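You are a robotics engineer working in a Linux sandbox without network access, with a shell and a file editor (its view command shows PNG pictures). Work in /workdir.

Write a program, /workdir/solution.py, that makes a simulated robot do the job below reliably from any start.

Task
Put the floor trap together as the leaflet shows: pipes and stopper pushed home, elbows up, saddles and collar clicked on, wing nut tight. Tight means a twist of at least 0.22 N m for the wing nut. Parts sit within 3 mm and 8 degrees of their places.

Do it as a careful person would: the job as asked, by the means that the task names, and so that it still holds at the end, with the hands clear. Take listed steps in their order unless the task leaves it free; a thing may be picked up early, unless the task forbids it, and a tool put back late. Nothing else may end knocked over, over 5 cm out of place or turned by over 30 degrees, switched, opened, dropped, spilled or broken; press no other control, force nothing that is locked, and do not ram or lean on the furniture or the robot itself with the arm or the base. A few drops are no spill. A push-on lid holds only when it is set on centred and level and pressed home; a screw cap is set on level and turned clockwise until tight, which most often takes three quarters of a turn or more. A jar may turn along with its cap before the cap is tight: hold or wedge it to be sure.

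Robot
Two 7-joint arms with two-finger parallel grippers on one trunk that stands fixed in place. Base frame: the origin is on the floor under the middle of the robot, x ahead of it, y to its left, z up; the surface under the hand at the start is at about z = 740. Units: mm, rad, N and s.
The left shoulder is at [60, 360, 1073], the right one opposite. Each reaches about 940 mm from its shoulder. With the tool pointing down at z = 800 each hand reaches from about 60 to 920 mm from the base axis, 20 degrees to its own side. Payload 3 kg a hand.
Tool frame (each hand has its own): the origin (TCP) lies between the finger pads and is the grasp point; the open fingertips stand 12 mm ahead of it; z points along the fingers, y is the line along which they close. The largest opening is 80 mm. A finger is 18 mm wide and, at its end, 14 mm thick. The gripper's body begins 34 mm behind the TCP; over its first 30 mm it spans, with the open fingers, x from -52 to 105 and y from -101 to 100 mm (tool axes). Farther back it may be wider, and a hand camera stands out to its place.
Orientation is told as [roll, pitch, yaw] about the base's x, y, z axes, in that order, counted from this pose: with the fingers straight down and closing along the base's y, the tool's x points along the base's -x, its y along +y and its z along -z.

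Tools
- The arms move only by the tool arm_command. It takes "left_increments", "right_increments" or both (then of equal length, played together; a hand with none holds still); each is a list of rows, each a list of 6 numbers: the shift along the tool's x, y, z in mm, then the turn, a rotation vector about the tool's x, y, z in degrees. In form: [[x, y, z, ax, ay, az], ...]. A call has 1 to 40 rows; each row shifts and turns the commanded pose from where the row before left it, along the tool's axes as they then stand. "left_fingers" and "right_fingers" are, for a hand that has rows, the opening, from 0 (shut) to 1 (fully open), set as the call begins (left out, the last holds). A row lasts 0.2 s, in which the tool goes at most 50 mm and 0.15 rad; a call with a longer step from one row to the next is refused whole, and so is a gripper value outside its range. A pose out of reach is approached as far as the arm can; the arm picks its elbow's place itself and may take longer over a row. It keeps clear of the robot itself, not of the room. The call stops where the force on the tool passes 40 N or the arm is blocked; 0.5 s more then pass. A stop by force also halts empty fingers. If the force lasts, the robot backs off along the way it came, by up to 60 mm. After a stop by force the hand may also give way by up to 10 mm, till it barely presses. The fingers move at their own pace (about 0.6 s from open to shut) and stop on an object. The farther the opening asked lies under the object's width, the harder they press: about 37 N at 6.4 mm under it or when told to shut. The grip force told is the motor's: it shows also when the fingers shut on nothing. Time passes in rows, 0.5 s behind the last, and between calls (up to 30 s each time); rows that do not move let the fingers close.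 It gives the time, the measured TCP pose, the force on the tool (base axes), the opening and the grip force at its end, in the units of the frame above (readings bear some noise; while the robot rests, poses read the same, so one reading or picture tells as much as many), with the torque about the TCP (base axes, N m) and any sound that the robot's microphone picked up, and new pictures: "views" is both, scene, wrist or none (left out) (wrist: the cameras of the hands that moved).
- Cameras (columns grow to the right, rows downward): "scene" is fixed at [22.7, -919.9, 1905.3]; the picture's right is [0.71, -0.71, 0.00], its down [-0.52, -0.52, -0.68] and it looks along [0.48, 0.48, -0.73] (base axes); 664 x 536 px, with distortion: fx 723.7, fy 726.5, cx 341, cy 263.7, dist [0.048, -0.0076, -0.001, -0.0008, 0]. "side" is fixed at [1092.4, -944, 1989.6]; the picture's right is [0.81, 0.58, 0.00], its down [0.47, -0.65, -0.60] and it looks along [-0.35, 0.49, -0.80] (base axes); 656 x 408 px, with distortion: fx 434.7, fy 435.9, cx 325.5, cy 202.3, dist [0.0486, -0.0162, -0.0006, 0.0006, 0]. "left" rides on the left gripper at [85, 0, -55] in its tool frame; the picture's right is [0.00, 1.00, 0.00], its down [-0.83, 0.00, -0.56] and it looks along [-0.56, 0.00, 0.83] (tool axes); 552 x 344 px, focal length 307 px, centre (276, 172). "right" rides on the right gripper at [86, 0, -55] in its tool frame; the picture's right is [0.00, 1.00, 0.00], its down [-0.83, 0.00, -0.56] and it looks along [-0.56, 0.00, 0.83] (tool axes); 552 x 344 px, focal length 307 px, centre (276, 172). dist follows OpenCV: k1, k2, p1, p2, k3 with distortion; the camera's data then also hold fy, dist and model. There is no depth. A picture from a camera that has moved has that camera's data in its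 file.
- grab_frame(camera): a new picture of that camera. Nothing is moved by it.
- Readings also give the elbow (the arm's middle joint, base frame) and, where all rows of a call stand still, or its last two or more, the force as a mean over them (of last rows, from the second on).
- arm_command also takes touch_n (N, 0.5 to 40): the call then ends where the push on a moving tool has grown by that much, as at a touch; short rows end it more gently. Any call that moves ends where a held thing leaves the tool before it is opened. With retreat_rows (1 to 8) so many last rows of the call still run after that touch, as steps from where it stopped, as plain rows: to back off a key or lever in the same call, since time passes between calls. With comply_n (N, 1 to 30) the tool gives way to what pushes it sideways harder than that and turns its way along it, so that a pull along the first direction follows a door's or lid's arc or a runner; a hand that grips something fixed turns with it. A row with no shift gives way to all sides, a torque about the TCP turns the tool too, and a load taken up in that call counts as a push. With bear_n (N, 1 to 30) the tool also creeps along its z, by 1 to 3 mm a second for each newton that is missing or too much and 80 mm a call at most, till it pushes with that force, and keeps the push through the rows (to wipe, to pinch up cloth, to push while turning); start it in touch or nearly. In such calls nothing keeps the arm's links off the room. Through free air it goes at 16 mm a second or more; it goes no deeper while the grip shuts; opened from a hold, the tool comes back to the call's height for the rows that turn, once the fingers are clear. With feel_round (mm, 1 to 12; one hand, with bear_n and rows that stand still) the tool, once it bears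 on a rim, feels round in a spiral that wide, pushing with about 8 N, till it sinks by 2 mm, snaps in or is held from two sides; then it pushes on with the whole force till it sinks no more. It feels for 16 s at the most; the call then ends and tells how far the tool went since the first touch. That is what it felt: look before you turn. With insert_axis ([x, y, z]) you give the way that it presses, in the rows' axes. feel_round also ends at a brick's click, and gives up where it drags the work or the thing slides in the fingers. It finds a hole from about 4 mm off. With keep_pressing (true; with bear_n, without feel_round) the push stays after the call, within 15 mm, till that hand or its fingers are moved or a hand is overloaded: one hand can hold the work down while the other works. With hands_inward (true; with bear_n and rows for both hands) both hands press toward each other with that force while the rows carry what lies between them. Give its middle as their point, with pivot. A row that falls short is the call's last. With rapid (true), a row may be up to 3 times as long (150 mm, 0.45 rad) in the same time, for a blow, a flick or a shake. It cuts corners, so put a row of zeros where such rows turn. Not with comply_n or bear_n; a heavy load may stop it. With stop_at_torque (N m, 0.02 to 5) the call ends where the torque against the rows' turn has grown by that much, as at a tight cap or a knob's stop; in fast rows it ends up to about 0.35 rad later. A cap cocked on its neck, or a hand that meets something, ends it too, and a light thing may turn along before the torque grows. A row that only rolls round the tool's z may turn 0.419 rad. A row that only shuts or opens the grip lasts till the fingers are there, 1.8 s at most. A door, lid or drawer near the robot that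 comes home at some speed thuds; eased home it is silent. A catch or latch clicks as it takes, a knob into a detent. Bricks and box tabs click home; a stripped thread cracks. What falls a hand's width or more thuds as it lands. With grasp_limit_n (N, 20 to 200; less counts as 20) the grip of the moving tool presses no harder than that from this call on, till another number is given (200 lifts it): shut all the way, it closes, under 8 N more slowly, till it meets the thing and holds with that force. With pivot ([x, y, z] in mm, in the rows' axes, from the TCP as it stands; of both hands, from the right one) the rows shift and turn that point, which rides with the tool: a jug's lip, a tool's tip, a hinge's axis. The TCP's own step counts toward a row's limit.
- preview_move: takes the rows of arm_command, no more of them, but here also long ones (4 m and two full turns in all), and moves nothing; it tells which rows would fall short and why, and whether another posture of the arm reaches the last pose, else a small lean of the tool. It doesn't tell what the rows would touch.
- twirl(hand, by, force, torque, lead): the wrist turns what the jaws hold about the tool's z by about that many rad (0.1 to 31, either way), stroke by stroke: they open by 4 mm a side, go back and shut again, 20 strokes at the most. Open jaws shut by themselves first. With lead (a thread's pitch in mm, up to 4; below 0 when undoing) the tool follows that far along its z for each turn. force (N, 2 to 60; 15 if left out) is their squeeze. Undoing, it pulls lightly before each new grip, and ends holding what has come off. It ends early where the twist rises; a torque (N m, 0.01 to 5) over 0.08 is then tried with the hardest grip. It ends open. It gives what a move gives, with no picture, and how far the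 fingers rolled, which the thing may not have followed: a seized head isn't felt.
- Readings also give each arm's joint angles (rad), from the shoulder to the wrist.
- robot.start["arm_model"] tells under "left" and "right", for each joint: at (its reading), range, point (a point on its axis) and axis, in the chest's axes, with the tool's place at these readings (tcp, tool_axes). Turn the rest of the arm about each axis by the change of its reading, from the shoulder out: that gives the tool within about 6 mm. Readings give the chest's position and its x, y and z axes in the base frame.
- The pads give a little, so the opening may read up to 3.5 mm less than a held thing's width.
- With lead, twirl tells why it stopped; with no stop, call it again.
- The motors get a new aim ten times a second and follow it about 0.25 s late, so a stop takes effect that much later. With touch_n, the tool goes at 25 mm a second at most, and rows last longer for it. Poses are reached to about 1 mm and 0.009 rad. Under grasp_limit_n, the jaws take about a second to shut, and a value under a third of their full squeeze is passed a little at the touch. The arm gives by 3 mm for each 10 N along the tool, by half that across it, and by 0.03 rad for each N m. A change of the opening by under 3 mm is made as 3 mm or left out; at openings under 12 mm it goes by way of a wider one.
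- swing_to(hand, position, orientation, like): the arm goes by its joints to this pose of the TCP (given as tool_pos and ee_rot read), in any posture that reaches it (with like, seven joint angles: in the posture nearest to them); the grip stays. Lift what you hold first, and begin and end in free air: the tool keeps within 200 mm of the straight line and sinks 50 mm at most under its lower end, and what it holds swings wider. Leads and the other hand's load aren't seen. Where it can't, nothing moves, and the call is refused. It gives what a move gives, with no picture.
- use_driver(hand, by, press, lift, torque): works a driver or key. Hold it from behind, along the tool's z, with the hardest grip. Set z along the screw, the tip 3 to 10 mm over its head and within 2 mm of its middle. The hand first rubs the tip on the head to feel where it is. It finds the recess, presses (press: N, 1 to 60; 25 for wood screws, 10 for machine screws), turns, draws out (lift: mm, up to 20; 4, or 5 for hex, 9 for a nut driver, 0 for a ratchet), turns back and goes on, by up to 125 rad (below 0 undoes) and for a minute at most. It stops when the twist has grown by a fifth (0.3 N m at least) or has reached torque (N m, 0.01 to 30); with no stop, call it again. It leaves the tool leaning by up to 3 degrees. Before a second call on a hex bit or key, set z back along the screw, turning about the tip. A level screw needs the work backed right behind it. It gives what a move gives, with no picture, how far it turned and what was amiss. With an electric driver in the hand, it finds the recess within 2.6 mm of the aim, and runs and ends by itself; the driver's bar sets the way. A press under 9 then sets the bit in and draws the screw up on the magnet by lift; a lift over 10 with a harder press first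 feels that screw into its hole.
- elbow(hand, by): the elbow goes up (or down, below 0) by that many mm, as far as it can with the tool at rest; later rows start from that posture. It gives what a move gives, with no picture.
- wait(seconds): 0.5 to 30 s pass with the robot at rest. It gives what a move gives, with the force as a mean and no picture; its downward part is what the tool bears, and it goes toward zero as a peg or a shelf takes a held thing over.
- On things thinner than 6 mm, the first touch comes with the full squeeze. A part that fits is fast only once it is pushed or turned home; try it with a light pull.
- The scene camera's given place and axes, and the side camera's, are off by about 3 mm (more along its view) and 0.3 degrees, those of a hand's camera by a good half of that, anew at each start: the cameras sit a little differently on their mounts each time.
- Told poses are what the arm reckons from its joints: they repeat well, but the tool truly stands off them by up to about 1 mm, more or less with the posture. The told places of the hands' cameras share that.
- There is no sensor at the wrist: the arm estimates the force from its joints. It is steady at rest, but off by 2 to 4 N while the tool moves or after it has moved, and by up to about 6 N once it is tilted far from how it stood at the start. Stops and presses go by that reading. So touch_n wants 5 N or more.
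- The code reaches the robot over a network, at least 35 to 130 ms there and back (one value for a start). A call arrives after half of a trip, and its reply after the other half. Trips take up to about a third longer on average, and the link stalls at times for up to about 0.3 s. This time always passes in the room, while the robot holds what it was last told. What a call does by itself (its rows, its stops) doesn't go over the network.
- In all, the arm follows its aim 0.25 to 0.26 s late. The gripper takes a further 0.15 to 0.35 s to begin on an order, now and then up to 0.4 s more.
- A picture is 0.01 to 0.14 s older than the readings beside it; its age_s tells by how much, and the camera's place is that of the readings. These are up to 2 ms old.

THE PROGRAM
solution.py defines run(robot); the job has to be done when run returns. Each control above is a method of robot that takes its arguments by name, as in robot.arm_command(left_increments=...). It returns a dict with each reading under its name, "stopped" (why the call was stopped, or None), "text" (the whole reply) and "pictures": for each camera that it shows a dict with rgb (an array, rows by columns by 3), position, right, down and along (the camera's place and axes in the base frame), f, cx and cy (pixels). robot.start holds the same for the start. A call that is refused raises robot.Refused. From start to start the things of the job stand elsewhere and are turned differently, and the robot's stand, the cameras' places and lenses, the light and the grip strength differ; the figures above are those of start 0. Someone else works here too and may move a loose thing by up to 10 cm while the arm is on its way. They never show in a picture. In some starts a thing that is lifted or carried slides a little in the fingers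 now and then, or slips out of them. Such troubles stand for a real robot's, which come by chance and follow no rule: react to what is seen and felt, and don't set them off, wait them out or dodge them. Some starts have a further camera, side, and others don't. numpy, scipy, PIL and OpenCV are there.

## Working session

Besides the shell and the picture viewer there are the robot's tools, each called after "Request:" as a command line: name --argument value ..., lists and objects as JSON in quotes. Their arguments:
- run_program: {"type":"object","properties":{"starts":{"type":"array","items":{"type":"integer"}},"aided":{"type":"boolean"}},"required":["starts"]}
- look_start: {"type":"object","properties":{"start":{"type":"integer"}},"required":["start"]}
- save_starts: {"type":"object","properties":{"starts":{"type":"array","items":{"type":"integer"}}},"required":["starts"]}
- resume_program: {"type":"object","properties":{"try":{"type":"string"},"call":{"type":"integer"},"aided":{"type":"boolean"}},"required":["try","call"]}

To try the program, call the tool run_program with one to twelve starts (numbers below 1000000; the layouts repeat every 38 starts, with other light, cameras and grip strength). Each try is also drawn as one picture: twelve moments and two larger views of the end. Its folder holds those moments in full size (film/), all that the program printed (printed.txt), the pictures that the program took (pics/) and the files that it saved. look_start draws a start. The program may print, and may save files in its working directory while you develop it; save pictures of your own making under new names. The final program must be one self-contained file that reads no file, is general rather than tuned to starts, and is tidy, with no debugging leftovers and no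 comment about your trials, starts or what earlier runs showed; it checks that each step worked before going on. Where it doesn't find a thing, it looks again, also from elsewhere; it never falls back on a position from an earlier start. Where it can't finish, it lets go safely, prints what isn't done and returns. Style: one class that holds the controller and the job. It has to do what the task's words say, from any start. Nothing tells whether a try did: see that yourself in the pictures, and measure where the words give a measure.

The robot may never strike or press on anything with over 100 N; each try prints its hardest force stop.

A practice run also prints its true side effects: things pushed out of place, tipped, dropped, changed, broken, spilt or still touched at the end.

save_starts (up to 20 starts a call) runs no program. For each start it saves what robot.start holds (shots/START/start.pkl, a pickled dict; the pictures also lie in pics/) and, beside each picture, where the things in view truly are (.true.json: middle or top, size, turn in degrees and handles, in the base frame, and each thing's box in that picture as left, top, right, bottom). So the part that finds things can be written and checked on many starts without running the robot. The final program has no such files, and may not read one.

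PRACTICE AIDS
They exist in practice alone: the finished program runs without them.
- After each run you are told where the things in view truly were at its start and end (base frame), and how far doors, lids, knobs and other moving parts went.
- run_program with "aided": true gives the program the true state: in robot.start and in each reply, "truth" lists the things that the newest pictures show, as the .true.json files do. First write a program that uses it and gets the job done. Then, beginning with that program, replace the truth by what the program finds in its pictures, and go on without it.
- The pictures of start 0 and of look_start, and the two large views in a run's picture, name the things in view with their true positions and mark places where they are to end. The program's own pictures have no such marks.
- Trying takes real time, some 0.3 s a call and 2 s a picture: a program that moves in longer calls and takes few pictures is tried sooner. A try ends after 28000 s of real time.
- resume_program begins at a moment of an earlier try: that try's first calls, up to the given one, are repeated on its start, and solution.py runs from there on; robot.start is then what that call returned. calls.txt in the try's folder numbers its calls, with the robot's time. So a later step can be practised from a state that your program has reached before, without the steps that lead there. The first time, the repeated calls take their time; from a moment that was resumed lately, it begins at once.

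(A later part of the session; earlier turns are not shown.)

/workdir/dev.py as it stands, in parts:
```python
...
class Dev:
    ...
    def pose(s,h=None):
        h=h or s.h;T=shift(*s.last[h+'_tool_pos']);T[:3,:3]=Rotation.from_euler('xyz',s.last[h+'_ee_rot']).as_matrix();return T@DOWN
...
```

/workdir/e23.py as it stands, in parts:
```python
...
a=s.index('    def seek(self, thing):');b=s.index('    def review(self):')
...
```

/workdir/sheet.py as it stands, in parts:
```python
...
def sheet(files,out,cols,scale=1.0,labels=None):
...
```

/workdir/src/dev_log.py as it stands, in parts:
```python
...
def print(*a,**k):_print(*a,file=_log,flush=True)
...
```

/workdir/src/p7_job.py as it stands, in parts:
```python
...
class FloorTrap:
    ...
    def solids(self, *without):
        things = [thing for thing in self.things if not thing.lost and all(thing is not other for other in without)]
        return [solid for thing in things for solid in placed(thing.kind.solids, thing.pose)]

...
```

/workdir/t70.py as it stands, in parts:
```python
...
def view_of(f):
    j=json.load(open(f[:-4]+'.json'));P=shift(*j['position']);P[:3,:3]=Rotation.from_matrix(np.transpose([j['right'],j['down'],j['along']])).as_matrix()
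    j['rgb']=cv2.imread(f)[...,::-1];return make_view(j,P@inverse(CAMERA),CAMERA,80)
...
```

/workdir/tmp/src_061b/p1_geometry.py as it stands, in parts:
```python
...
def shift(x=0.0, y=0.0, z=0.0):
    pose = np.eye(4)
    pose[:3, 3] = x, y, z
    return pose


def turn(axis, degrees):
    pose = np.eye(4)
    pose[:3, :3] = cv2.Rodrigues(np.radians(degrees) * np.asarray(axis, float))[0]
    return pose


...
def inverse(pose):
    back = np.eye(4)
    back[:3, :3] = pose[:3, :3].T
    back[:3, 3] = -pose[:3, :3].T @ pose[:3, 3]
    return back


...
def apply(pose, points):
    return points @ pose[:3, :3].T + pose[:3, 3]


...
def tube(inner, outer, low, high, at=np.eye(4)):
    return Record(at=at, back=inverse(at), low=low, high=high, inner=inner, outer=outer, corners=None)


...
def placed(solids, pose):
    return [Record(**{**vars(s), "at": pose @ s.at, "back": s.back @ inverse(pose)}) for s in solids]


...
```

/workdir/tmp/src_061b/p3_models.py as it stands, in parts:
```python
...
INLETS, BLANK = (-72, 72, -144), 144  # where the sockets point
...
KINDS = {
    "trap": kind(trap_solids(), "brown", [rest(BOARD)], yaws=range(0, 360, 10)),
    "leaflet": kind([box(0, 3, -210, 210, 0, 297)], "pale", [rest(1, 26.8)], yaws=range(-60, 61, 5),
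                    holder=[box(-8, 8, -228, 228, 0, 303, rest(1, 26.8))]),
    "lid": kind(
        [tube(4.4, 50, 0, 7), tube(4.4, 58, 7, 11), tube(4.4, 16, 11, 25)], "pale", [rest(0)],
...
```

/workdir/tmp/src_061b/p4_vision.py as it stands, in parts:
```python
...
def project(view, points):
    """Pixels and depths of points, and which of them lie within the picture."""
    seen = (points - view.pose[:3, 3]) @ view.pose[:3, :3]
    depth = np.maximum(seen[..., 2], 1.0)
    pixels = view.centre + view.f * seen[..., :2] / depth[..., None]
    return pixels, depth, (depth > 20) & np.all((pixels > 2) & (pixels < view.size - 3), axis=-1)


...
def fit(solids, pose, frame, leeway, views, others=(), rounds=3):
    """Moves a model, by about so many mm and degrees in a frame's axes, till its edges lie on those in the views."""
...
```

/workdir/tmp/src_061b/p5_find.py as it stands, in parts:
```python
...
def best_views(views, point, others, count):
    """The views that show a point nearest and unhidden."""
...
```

Request:
run_program --starts '[170,171,172,173,174,175,176,177,178,179]'

```text
start 170: the program ran to its end; ended at 1417 s after 782 calls; force stops 0; side effects: none; picture: runs/064_start170/film.png
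truly, at the start (base frame, mm): test bung middle [508.0, 376.0, 756.0], turned -177.0 degrees; test bung middle [647.0, 135.0, 756.0], turned -161.0 degrees; test bung middle [822.0, 74.0, 756.0], turned -31.0 degrees; siphon baffle middle [731.0, -355.0, 787.0], turned -90.0 degrees; sealing lid middle [653.0, -508.0, 752.0], turned 22.0 degrees; inlet branch middle [509.0, 184.0, 777.0], turned 169.0 degrees; pipe saddle middle [658.0, -336.0, 748.0], turned 178.0 degrees; inlet branch middle [597.0, 270.0, 777.0], turned 174.0 degrees; pipe saddle middle [576.0, -376.0, 748.0], turned -2.0 degrees; inlet branch middle [692.0, 256.0, 777.0], turned 179.0 degrees; pipe saddle middle [810.0, -198.0, 748.0], turned 174.0 degrees; blanking stopper middle [829.0, 187.0, 763.0], turned 171.0 degrees; outlet pipe middle [768.0, 295.0, 772.0], turned -180.0 degrees; riser collar middle [901.0, -400.0, 759.0], turned -47.0 degrees; wing nut middle [468.0, -363.0, 750.0], turned -31.0 degrees
truly, at the end (base frame, mm): test bung middle [519.0, -173.0, 831.0], turned 90.0 degrees; test bung middle [693.0, 68.0, 831.0], turned 91.0 degrees; test bung middle [694.0, -229.0, 831.0], turned 90.0 degrees; siphon baffle middle [669.0, -80.0, 830.0], turned 90.0 degrees; sealing lid middle [645.0, -80.0, 892.0], turned 76.0 degrees; inlet branch middle [682.0, -194.0, 791.0], turned 18.0 degrees; pipe saddle middle [677.0, 18.0, 784.0], turned -108.0 degrees; inlet branch middle [548.0, -150.0, 791.0], turned -54.0 degrees; pipe saddle middle [562.0, -141.0, 784.0], turned -144.0 degrees; inlet branch middle [682.0, 33.0, 791.0], turned 162.0 degrees; pipe saddle middle [677.0, -178.0, 784.0], turned -72.0 degrees; outlet pipe middle [754.0, -80.0, 814.0], turned 90.0 degrees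; riser collar middle [645.0, -80.0, 868.0], turned 151.0 degrees; wing nut middle [645.0, -80.0, 915.0], turned -107.0 degrees
The floor trap is put together.

start 171: the program ran to its end; ended at 1472 s after 823 calls; force stops 1, the hardest at 41 N; side effects: none; picture: runs/064_start171/film.png
truly, at the start (base frame, mm): test bung middle [590.0, 238.0, 756.0], turned 45.0 degrees; test bung middle [837.0, 82.0, 756.0], turned -5.0 degrees; test bung middle [687.0, 264.0, 756.0], turned 14.0 degrees; siphon baffle middle [731.0, -305.0, 787.0], turned -90.0 degrees; sealing lid middle [633.0, -528.0, 752.0], turned -163.0 degrees; inlet branch middle [496.0, 245.0, 777.0], turned -168.0 degrees; pipe saddle middle [585.0, -275.0, 748.0], turned 32.0 degrees; inlet branch middle [592.0, 381.0, 777.0], turned -172.0 degrees; pipe saddle middle [533.0, -389.0, 748.0], turned -20.0 degrees; inlet branch middle [672.0, 376.0, 777.0], turned -173.0 degrees; pipe saddle middle [802.0, -163.0, 748.0], turned -3.0 degrees; blanking stopper middle [828.0, 229.0, 763.0], turned -156.0 degrees; outlet pipe middle [768.0, 345.0, 772.0], turned -180.0 degrees; riser collar middle [906.0, -454.0, 759.0], turned 44.0 degrees; wing nut middle [475.0, -478.0, 750.0], turned -58.0 degrees
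truly, at the end (base frame, mm): test bung middle [519.0, -122.0, 831.0], turned -90.0 degrees; test bung middle [694.0, -178.0, 831.0], turned 89.0 degrees; test bung middle [694.0, 119.0, 832.0], turned -91.0 degrees; siphon baffle middle [669.0, -30.0, 830.0], turned 90.0 degrees; sealing lid middle [645.0, -30.0, 892.0], turned -44.0 degrees; inlet branch middle [682.0, -144.0, 791.0], turned 18.0 degrees; pipe saddle middle [677.0, 68.0, 784.0], turned 72.0 degrees; inlet branch middle [548.0, -100.0, 791.0], turned -54.0 degrees; pipe saddle middle [562.0, -91.0, 784.0], turned -144.0 degrees; inlet branch middle [682.0, 83.0, 791.0], turned 162.0 degrees; pipe saddle middle [677.0, -128.0, 784.0], turned -72.0 degrees; blanking stopper middle [580.0, 17.0, 777.0], turned -126.0 degrees; outlet pipe middle [754.0, -30.0, 814.0], turned 90.0 degrees; riser collar middle [645.0, -30.0, 868.0], turned 102.0 degrees; wing nut middle [645.0, -30.0, 915.0], turned -15.0 degrees
Trying again: the stopper is not where it was.
The floor trap is put together.

start 172: the program ran to its end; ended at 2111 s after 1114 calls; force stops 0; side effects: none; picture: runs/064_start172/film.png
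truly, at the start (base frame, mm): test bung middle [562.0, 331.0, 756.0], turned -76.0 degrees; test bung middle [735.0, 315.0, 756.0], turned 136.0 degrees; test bung middle [874.0, 173.0, 756.0], turned 171.0 degrees; siphon baffle middle [782.0, -205.0, 787.0], turned -90.0 degrees; sealing lid middle [665.0, -358.0, 752.0], turned 95.0 degrees; inlet branch middle [567.0, 457.0, 777.0], turned -178.0 degrees; pipe saddle middle [561.0, -207.0, 748.0], turned -56.0 degrees; inlet branch middle [657.0, 438.0, 777.0], turned 175.0 degrees; pipe saddle middle [862.0, 0.0, 748.0], turned 5.0 degrees; inlet branch middle [746.0, 474.0, 777.0], turned 179.0 degrees; pipe saddle middle [689.0, -213.0, 748.0], turned -44.0 degrees; blanking stopper middle [846.0, 255.0, 763.0], turned -151.0 degrees; outlet pipe middle [818.0, 445.0, 772.0], turned -180.0 degrees; riser collar middle [948.0, -307.0, 759.0], turned 94.0 degrees; wing nut middle [563.0, -388.0, 750.0], turned -48.0 degrees
truly, at the end (base frame, mm): test bung middle [570.0, -22.0, 832.0], turned -91.0 degrees; test bung middle [744.0, -79.0, 832.0], turned 90.0 degrees; test bung middle [743.0, 219.0, 831.0], turned -90.0 degrees; siphon baffle middle [719.0, 70.0, 830.0], turned 90.0 degrees; sealing lid middle [696.0, 70.0, 892.0], turned -58.0 degrees; inlet branch middle [598.0, 0.0, 791.0], turned -54.0 degrees; pipe saddle middle [727.0, 168.0, 784.0], turned 72.0 degrees; inlet branch middle [732.0, -44.0, 791.0], turned 18.0 degrees; pipe saddle middle [612.0, 9.0, 784.0], turned 36.0 degrees; inlet branch middle [732.0, 184.0, 791.0], turned 162.0 degrees; pipe saddle middle [727.0, -28.0, 784.0], turned 108.0 degrees; outlet pipe middle [804.0, 70.0, 814.0], turned 90.0 degrees; riser collar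 middle [695.0, 70.0, 868.0], turned 90.0 degrees; wing nut middle [695.0, 70.0, 915.0], turned 161.0 degrees
Trying again: the outlet slipped out of the fingers.
Trying again: the branch slipped out of the fingers.
Trying again: the saddle slipped out of the fingers.
Trying again: the bung slipped out of the fingers.
The floor trap is put together.

start 173: the program ran to its end; ended at 1605 s after 883 calls; force stops 0; side effects: none; picture: runs/064_start173/film.png
truly, at the start (base frame, mm): test bung middle [557.0, 278.0, 756.0], turned -70.0 degrees; test bung middle [660.0, 279.0, 756.0], turned -178.0 degrees; test bung middle [855.0, 134.0, 756.0], turned 79.0 degrees; siphon baffle middle [781.0, -255.0, 787.0], turned -90.0 degrees; sealing lid middle [645.0, -504.0, 752.0], turned -2.0 degrees; inlet branch middle [554.0, 427.0, 777.0], turned 169.0 degrees; pipe saddle middle [878.0, -336.0, 748.0], turned -103.0 degrees; inlet branch middle [642.0, 429.0, 777.0], turned -173.0 degrees; pipe saddle middle [861.0, -220.0, 748.0], turned 92.0 degrees; inlet branch middle [729.0, 393.0, 777.0], turned -178.0 degrees; pipe saddle middle [672.0, -277.0, 748.0], turned 82.0 degrees; blanking stopper middle [770.0, 278.0, 763.0], turned 151.0 degrees; outlet pipe middle [818.0, 394.0, 772.0], turned -180.0 degrees; riser collar middle [866.0, -483.0, 759.0], turned 95.0 degrees; wing nut middle [549.0, -202.0, 750.0], turned 6.0 degrees
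truly, at the end (base frame, mm): test bung middle [569.0, -72.0, 831.0], turned -89.0 degrees; test bung middle [744.0, 168.0, 831.0], turned -90.0 degrees; test bung middle [743.0, -129.0, 831.0], turned -90.0 degrees; siphon baffle middle [719.0, 19.0, 830.0], turned -90.0 degrees; sealing lid middle [696.0, 20.0, 892.0], turned 58.0 degrees; inlet branch middle [598.0, -50.0, 791.0], turned -54.0 degrees; pipe saddle middle [612.0, -41.0, 784.0], turned -144.0 degrees; inlet branch middle [732.0, 133.0, 791.0], turned 162.0 degrees; pipe saddle middle [727.0, -78.0, 784.0], turned -72.0 degrees; inlet branch middle [732.0, -94.0, 791.0], turned 18.0 degrees; pipe saddle middle [727.0, 118.0, 784.0], turned 72.0 degrees; blanking stopper middle [630.0, 67.0, 777.0], turned -126.0 degrees; outlet pipe middle [804.0, 20.0, 814.0], turned 90.0 degrees; riser collar middle [695.0, 20.0, 868.0], turned 55.0 degrees; wing nut middle [695.0, 20.0, 915.0], turned -21.0 degrees
Trying again: the nut is not where it was.
The floor trap is put together.

start 174: the program ran to its end; ended at 1529 s after 847 calls; force stops 0; side effects: none; picture: runs/064_start174/film.png
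truly, at the start (base frame, mm): test bung middle [910.0, 386.0, 756.0], turned 109.0 degrees; test bung middle [601.0, 295.0, 756.0], turned 151.0 degrees; test bung middle [718.0, 274.0, 756.0], turned -170.0 degrees; siphon baffle middle [781.0, -255.0, 787.0], turned -90.0 degrees; sealing lid middle [660.0, -395.0, 752.0], turned -90.0 degrees; inlet branch middle [564.0, 410.0, 777.0], turned 177.0 degrees; pipe saddle middle [648.0, -291.0, 748.0], turned -141.0 degrees; inlet branch middle [653.0, 410.0, 777.0], turned -179.0 degrees; pipe saddle middle [853.0, -84.0, 748.0], turned -175.0 degrees; inlet branch middle [721.0, 407.0, 777.0], turned -176.0 degrees; pipe saddle middle [520.0, -344.0, 748.0], turned 41.0 degrees; blanking stopper middle [838.0, 220.0, 763.0], turned -166.0 degrees; outlet pipe middle [818.0, 394.0, 772.0], turned -180.0 degrees; riser collar middle [856.0, -454.0, 759.0], turned -143.0 degrees; wing nut middle [587.0, -493.0, 750.0], turned -12.0 degrees
truly, at the end (base frame, mm): test bung middle [569.0, -72.0, 832.0], turned -90.0 degrees; test bung middle [744.0, 168.0, 831.0], turned 89.0 degrees; test bung middle [743.0, -129.0, 831.0], turned 90.0 degrees; siphon baffle middle [719.0, 20.0, 830.0], turned 90.0 degrees; sealing lid middle [695.0, 21.0, 892.0], turned -62.0 degrees; inlet branch middle [598.0, -50.0, 791.0], turned -54.0 degrees; pipe saddle middle [727.0, 118.0, 784.0], turned 72.0 degrees; inlet branch middle [732.0, 133.0, 791.0], turned 162.0 degrees; pipe saddle middle [727.0, -78.0, 784.0], turned -72.0 degrees; inlet branch middle [732.0, -94.0, 791.0], turned 18.0 degrees; pipe saddle middle [612.0, -41.0, 784.0], turned -144.0 degrees; blanking stopper middle [630.0, 67.0, 777.0], turned -126.0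 degrees; outlet pipe middle [804.0, 20.0, 814.0], turned 90.0 degrees; riser collar middle [695.0, 20.0, 868.0], turned -107.0 degrees; wing nut middle [695.0, 20.0, 915.0], turned 72.0 degrees
The floor trap is put together.

start 175: the program ran to its end; ended at 1553 s after 845 calls; force stops 0; side effects: none; picture: runs/064_start175/film.png
truly, at the start (base frame, mm): test bung middle [792.0, 92.0, 756.0], turned -4.0 degrees; test bung middle [567.0, 165.0, 756.0], turned 35.0 degrees; test bung middle [868.0, 194.0, 756.0], turned 70.0 degrees; siphon baffle middle [731.0, -355.0, 787.0], turned -90.0 degrees; sealing lid middle [536.0, -575.0, 752.0], turned -98.0 degrees; inlet branch middle [516.0, 297.0, 777.0], turned 179.0 degrees; pipe saddle middle [462.0, -316.0, 748.0], turned 138.0 degrees; inlet branch middle [593.0, 314.0, 777.0], turned -173.0 degrees; pipe saddle middle [590.0, -361.0, 748.0], turned -102.0 degrees; inlet branch middle [681.0, 328.0, 777.0], turned 175.0 degrees; pipe saddle middle [826.0, -139.0, 748.0], turned -66.0 degrees; blanking stopper middle [743.0, 182.0, 763.0], turned 174.0 degrees; outlet pipe middle [768.0, 295.0, 772.0], turned -180.0 degrees; riser collar middle [855.0, -391.0, 759.0], turned -175.0 degrees; wing nut middle [667.0, -442.0, 750.0], turned 95.0 degrees
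truly, at the end (base frame, mm): test bung middle [694.0, -229.0, 831.0], turned 90.0 degrees; test bung middle [693.0, 68.0, 831.0], turned -89.0 degrees; test bung middle [520.0, -172.0, 832.0], turned -92.0 degrees; siphon baffle middle [669.0, -80.0, 830.0], turned 90.0 degrees; sealing lid middle [645.0, -81.0, 892.0], turned -38.0 degrees; inlet branch middle [548.0, -150.0, 791.0], turned -54.0 degrees; pipe saddle middle [562.0, -141.0, 784.0], turned -144.0 degrees; inlet branch middle [682.0, -194.0, 791.0], turned 18.0 degrees; pipe saddle middle [677.0, 18.0, 784.0], turned 72.0 degrees; inlet branch middle [682.0, 33.0, 791.0], turned 162.0 degrees; pipe saddle middle [677.0, -178.0, 784.0], turned -72.0 degrees; blanking stopper middle [580.0, -33.0, 777.0], turned -126.0 degrees; outlet pipe middle [754.0, -80.0, 814.0], turned 90.0 degrees; riser collar middle [645.0, -80.0, 868.0], turned -156.0 degrees; wing nut middle [645.0, -80.0, 915.0], turned 173.0 degrees
Trying again: the saddle is not where it was.
The floor trap is put together.

start 176: the program ran to its end; ended at 1478 s after 784 calls; force stops 0; side effects: none; picture: runs/064_start176/film.png
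truly, at the start (base frame, mm): test bung middle [526.0, 146.0, 756.0], turned -9.0 degrees; test bung middle [825.0, 99.0, 756.0], turned -114.0 degrees; test bung middle [823.0, -116.0, 756.0], turned 43.0 degrees; siphon baffle middle [731.0, -355.0, 787.0], turned -90.0 degrees; sealing lid middle [660.0, -545.0, 752.0], turned -15.0 degrees; inlet branch middle [521.0, 265.0, 777.0], turned -171.0 degrees; pipe saddle middle [641.0, -405.0, 748.0], turned 65.0 degrees; inlet branch middle [610.0, 305.0, 777.0], turned 180.0 degrees; pipe saddle middle [479.0, -605.0, 748.0], turned -176.0 degrees; inlet branch middle [683.0, 294.0, 777.0], turned -173.0 degrees; pipe saddle middle [850.0, -270.0, 748.0], turned -175.0 degrees; blanking stopper middle [802.0, 191.0, 763.0], turned -156.0 degrees; outlet pipe middle [768.0, 295.0, 772.0], turned -180.0 degrees; riser collar middle [862.0, -476.0, 759.0], turned 54.0 degrees; wing nut middle [491.0, -379.0, 750.0], turned 97.0 degrees
truly, at the end (base frame, mm): test bung middle [519.0, -171.0, 832.0], turned -88.0 degrees; test bung middle [694.0, 68.0, 831.0], turned 88.0 degrees; test bung middle [693.0, -228.0, 831.0], turned 91.0 degrees; siphon baffle middle [669.0, -80.0, 830.0], turned 90.0 degrees; sealing lid middle [645.0, -80.0, 892.0], turned -136.0 degrees; inlet branch middle [548.0, -150.0, 791.0], turned -54.0 degrees; pipe saddle middle [677.0, 18.0, 784.0], turned -108.0 degrees; inlet branch middle [682.0, 33.0, 791.0], turned 162.0 degrees; pipe saddle middle [562.0, -141.0, 784.0], turned -144.0 degrees; inlet branch middle [682.0, -194.0, 791.0], turned 18.0 degrees; pipe saddle middle [677.0, -178.0, 784.0], turned -72.0 degrees; blanking stopper middle [580.0, -33.0, 777.0], turned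 -126.0 degrees; outlet pipe middle [754.0, -80.0, 814.0], turned 90.0 degrees; riser collar middle [645.0, -80.0, 868.0], turned 11.0 degrees; wing nut middle [645.0, -80.0, 915.0], turned -112.0 degrees
The floor trap is put together.

start 177: the program ran to its end; ended at 2046 s after 1108 calls; force stops 0; side effects: none; picture: runs/064_start177/film.png
truly, at the start (base frame, mm): test bung middle [692.0, 539.0, 756.0], turned 95.0 degrees; test bung middle [552.0, 260.0, 756.0], turned -84.0 degrees; test bung middle [817.0, 113.0, 756.0], turned 171.0 degrees; siphon baffle middle [732.0, -255.0, 787.0], turned -90.0 degrees; sealing lid middle [615.0, -449.0, 752.0], turned 85.0 degrees; inlet branch middle [492.0, 421.0, 777.0], turned -173.0 degrees; pipe saddle middle [542.0, -183.0, 769.0], turned 90.0 degrees; inlet branch middle [598.0, 381.0, 777.0], turned 175.0 degrees; pipe saddle middle [820.0, -75.0, 748.0], turned 26.0 degrees; inlet branch middle [684.0, 405.0, 777.0], turned -171.0 degrees; pipe saddle middle [587.0, -305.0, 748.0], turned -79.0 degrees; blanking stopper middle [811.0, 275.0, 763.0], turned 170.0 degrees; outlet pipe middle [768.0, 395.0, 772.0], turned -180.0 degrees; riser collar middle [922.0, -385.0, 759.0], turned 173.0 degrees; wing nut middle [512.0, -334.0, 750.0], turned -90.0 degrees
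truly, at the end (base frame, mm): test bung middle [519.0, -72.0, 831.0], turned 89.0 degrees; test bung middle [693.0, 168.0, 831.0], turned -92.0 degrees; test bung middle [693.0, -129.0, 832.0], turned 90.0 degrees; siphon baffle middle [669.0, 20.0, 830.0], turned 90.0 degrees; sealing lid middle [646.0, 20.0, 892.0], turned 113.0 degrees; inlet branch middle [548.0, -50.0, 791.0], turned -54.0 degrees; pipe saddle middle [677.0, 118.0, 784.0], turned -108.0 degrees; inlet branch middle [682.0, -94.0, 791.0], turned 18.0 degrees; pipe saddle middle [677.0, -78.0, 784.0], turned -72.0 degrees; inlet branch middle [682.0, 134.0, 791.0], turned 162.0 degrees; pipe saddle middle [562.0, -41.0, 784.0], turned -144.0 degrees; blanking stopper middle [580.0, 67.0, 777.0], turned 58.0 degrees; outlet pipe middle [754.0, 20.0, 814.0], turned 90.0 degrees; riser collar middle [645.0, 20.0, 868.0], turned -150.0 degrees; wing nut middle [645.0, 20.0, 915.0], turned -169.0 degrees
Trying again: the outlet slipped out of the fingers.
Trying again: the left hand did not get through.
Trying again: the stopper slipped out of the fingers.
Trying again: the saddle slipped out of the fingers.
The floor trap is put together.

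start 178: the program ran to its end; ended at 1960 s after 1070 calls; force stops 0; side effects: none; picture: runs/064_start178/film.png
truly, at the start (base frame, mm): test bung middle [693.0, 242.0, 756.0], turned -105.0 degrees; test bung middle [781.0, 203.0, 756.0], turned 120.0 degrees; test bung middle [528.0, 267.0, 756.0], turned 160.0 degrees; siphon baffle middle [731.0, -255.0, 787.0], turned -90.0 degrees; sealing lid middle [599.0, -265.0, 752.0], turned 169.0 degrees; inlet branch middle [492.0, 383.0, 777.0], turned 174.0 degrees; pipe saddle middle [461.0, -337.0, 748.0], turned 27.0 degrees; inlet branch middle [611.0, 343.0, 777.0], turned 179.0 degrees; pipe saddle middle [583.0, -436.0, 748.0], turned 88.0 degrees; inlet branch middle [683.0, 361.0, 777.0], turned -179.0 degrees; pipe saddle middle [783.0, -175.0, 748.0], turned 151.0 degrees; blanking stopper middle [781.0, 288.0, 763.0], turned -168.0 degrees; outlet pipe middle [768.0, 395.0, 772.0], turned -180.0 degrees; riser collar middle [774.0, -421.0, 759.0], turned 164.0 degrees; wing nut middle [492.0, -223.0, 750.0], turned 173.0 degrees
truly, at the end (base frame, mm): test bung middle [694.0, 168.0, 832.0], turned 90.0 degrees; test bung middle [694.0, -129.0, 832.0], turned -89.0 degrees; test bung middle [519.0, -72.0, 832.0], turned 90.0 degrees; siphon baffle middle [669.0, 20.0, 830.0], turned 90.0 degrees; sealing lid middle [645.0, 20.0, 892.0], turned 137.0 degrees; inlet branch middle [548.0, -50.0, 791.0], turned -54.0 degrees; pipe saddle middle [677.0, 118.0, 784.0], turned -108.0 degrees; inlet branch middle [682.0, -94.0, 791.0], turned 18.0 degrees; pipe saddle middle [562.0, -41.0, 784.0], turned -144.0 degrees; inlet branch middle [682.0, 133.0, 791.0],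 turned 162.0 degrees; pipe saddle middle [677.0, -78.0, 784.0], turned -72.0 degrees; blanking stopper middle [580.0, 67.0, 777.0], turned -126.0 degrees; outlet pipe middle [754.0, 20.0, 814.0], turned 90.0 degrees; riser collar middle [645.0, 20.0, 868.0], turned 22.0 degrees; wing nut middle [645.0, 20.0, 915.0], turned 131.0 degrees
Trying again: the bung is not where it was.
Trying again: the branch slipped out of the fingers.
The floor trap is put together.

start 179: the program ran to its end; ended at 1588 s after 856 calls; force stops 0; side effects: none; picture: runs/064_start179/film.png
truly, at the start (base frame, mm): test bung middle [470.0, 271.0, 756.0], turned -131.0 degrees; test bung middle [566.0, 298.0, 756.0], turned -51.0 degrees; test bung middle [878.0, 305.0, 756.0], turned 169.0 degrees; siphon baffle middle [732.0, -255.0, 787.0], turned -90.0 degrees; sealing lid middle [494.0, -486.0, 752.0], turned -22.0 degrees; inlet branch middle [503.0, 419.0, 777.0], turned -160.0 degrees; pipe saddle middle [466.0, -145.0, 769.0], turned -8.0 degrees; inlet branch middle [605.0, 428.0, 777.0], turned -180.0 degrees; pipe saddle middle [633.0, -352.0, 748.0], turned 41.0 degrees; inlet branch middle [681.0, 369.0, 777.0], turned -169.0 degrees; pipe saddle middle [526.0, -262.0, 748.0], turned -161.0 degrees; blanking stopper middle [755.0, 295.0, 763.0], turned 180.0 degrees; outlet pipe middle [768.0, 395.0, 772.0], turned -180.0 degrees; riser collar middle [885.0, -336.0, 759.0], turned -150.0 degrees; wing nut middle [637.0, -218.0, 750.0], turned -125.0 degrees
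truly, at the end (base frame, mm): test bung middle [520.0, -72.0, 831.0], turned -89.0 degrees; test bung middle [693.0, -129.0, 831.0], turned -91.0 degrees; test bung middle [693.0, 168.0, 831.0], turned -90.0 degrees; siphon baffle middle [669.0, 20.0, 830.0], turned 90.0 degrees; sealing lid middle [645.0, 20.0, 892.0], turned 37.0 degrees; inlet branch middle [548.0, -50.0, 791.0], turned -54.0 degrees; pipe saddle middle [677.0, -78.0, 784.0], turned -72.0 degrees; inlet branch middle [682.0, 134.0, 791.0], turned 162.0 degrees; pipe saddle middle [562.0, -41.0, 784.0], turned -144.0 degrees; inlet branch middle [682.0, -94.0, 791.0], turned 18.0 degrees; pipe saddle middle [677.0, 118.0, 784.0], turned 72.0 degrees; blanking stopper middle [580.0, 67.0, 777.0], turned -126.0 degrees; outlet pipe middle [754.0, 20.0, 814.0], turned 90.0 degrees; riser collar middle [645.0, 20.0, 868.0], turned -111.0 degrees; wing nut middle [645.0, 20.0, 915.0], turned -165.0 degrees
Trying again: the saddle slipped out of the fingers.
The floor trap is put together.
```

```bash
cd /workdir && export OMP_NUM_THREADS=1 && cat > t73.py <<'E'
from t70 import *
k=KINDS['stopper'];ims=[];labels=[]
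for run,(tx,ty) in (('064_start170',(645,-80)),('064_start172',(695,70)),('064_start177',(645,20)),('061_start165',(645,-80))):
    trap=shift(tx,ty,752);home=trap@turn(Z,BLANK)@shift(80.5,0,25);T=placed(KINDS['trap'].solids[1:],trap)
    fs=sorted(glob.glob('runs/%s/pics/*_[lr]*.png'%run),key=lambda f:int(f.split('/')[-1].split('_')[0]))[-45:];V=[view_of(f) for f in fs]
    for v,f in zip(V,fs):v.name=f.split('/')[-1][:-4]
    B=best_views(V,apply(home,10*X),T+[tube(0,59,100,150,trap)],4)
    # the stopper against the pot in the same pictures, so that the cameras' errors drop out
    out=[]
    for v in B:
        t=fit(KINDS['trap'].solids,trap,trap@shift(z=40),[3,3,3,.3,.3,.5],[v]);h=t.pose@inverse(trap)@home
        b=max((fit(k.solids,h@turn(X,r),h,[3,1,1,6,2,2],[v],placed(KINDS['trap'].solids[1:],t.pose)) for r in (0,15,30)),key=lambda f:f.quality)
        out.append('%s out %.1f mm q%.2f'%(v.name,b.moved[0],b.quality))
        p=project(v,apply(h,5*X))[0].astype(int);im=np.pad(np.clip(v.rgb-12,0,255).astype(np.uint8)[...,::-1],((70,70),(70,70),(0,0)))
        ims.append(im[p[1]:p[1]+140,p[0]:p[0]+140].copy());labels.append(run[-3:]+' '+v.name)
    print(run,out)
sheet(ims,'tmp/a.png',4,1.9,labels)
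E
python3 t73.py
```

```text
064_start170 ['497_right out -0.2 mm q0.87', '495_right out -0.0 mm q0.88', '594_left out 0.1 mm q0.69', '616_left out 0.2 mm q0.74']
064_start172 ['963_left out 0.1 mm q0.83', '942_left out 0.3 mm q0.83', '879_left out 0.6 mm q0.66', '886_left out -0.1 mm q0.71']
064_start177 ['807_right out -0.4 mm q0.82', '805_right out -0.1 mm q0.85', '1008_right out 0.2 mm q0.83', '917_left out 0.4 mm q0.81']
061_start165 ['479_left out -0.3 mm q0.68', '463_right out 0.1 mm q0.81', '487_left out 0.1 mm q0.83', '539_right out -0.2 mm q0.85']
```

View /workdir/tmp/a.png

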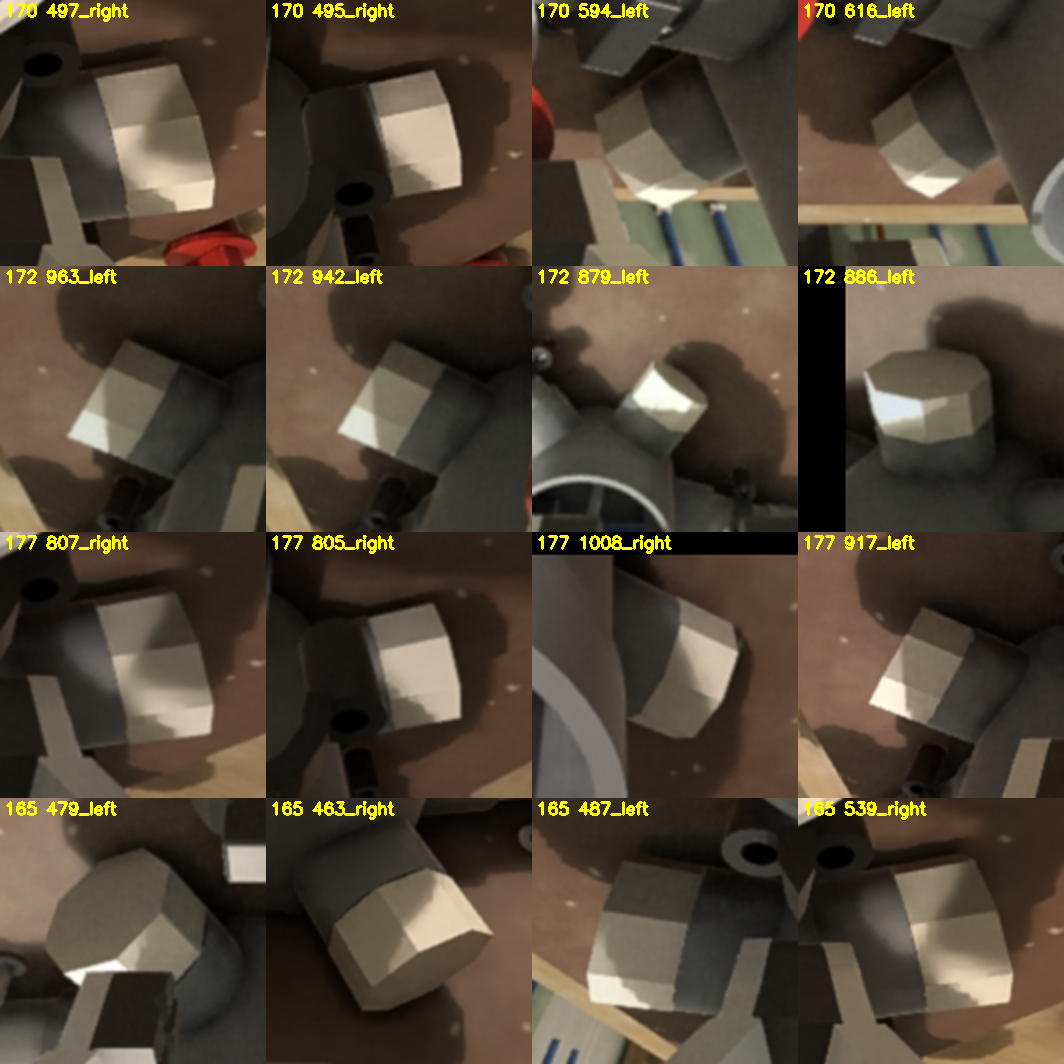

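```bash
cd /workdir && cmp solution.py runs/064_start179/solution.py && echo "identical to the file that ran"; grep -nE "\bopen\(|pickle|truth|DEV|RESUME|imwrite" solution.py; grep -n "^class \|^def run\|^import\|^from" solution.py; grep -c "slipped" runs/064_start*/printed.txt; tail -qn1 runs/064_start*/printed.txt | sort | uniq -c
```

```text
identical to the file that ran
6:from contextlib import suppress
7:from itertools import product
8:from types import SimpleNamespace as Record
10:import cv2
11:import numpy as np
12:from scipy.spatial.transform import Rotation
1146:class Setback(Exception):
1150:class Mishap(Setback):
1154:class Impasse(Exception):
1158:class FloorTrap:
1898:def run(robot):
runs/064_start170/printed.txt:0
runs/064_start171/printed.txt:0
runs/064_start172/printed.txt:4
runs/064_start173/printed.txt:0
runs/064_start174/printed.txt:0
runs/064_start175/printed.txt:0
runs/064_start176/printed.txt:0
runs/064_start177/printed.txt:3
runs/064_start178/printed.txt:1
runs/064_start179/printed.txt:1
     10 The floor trap is put together.
```

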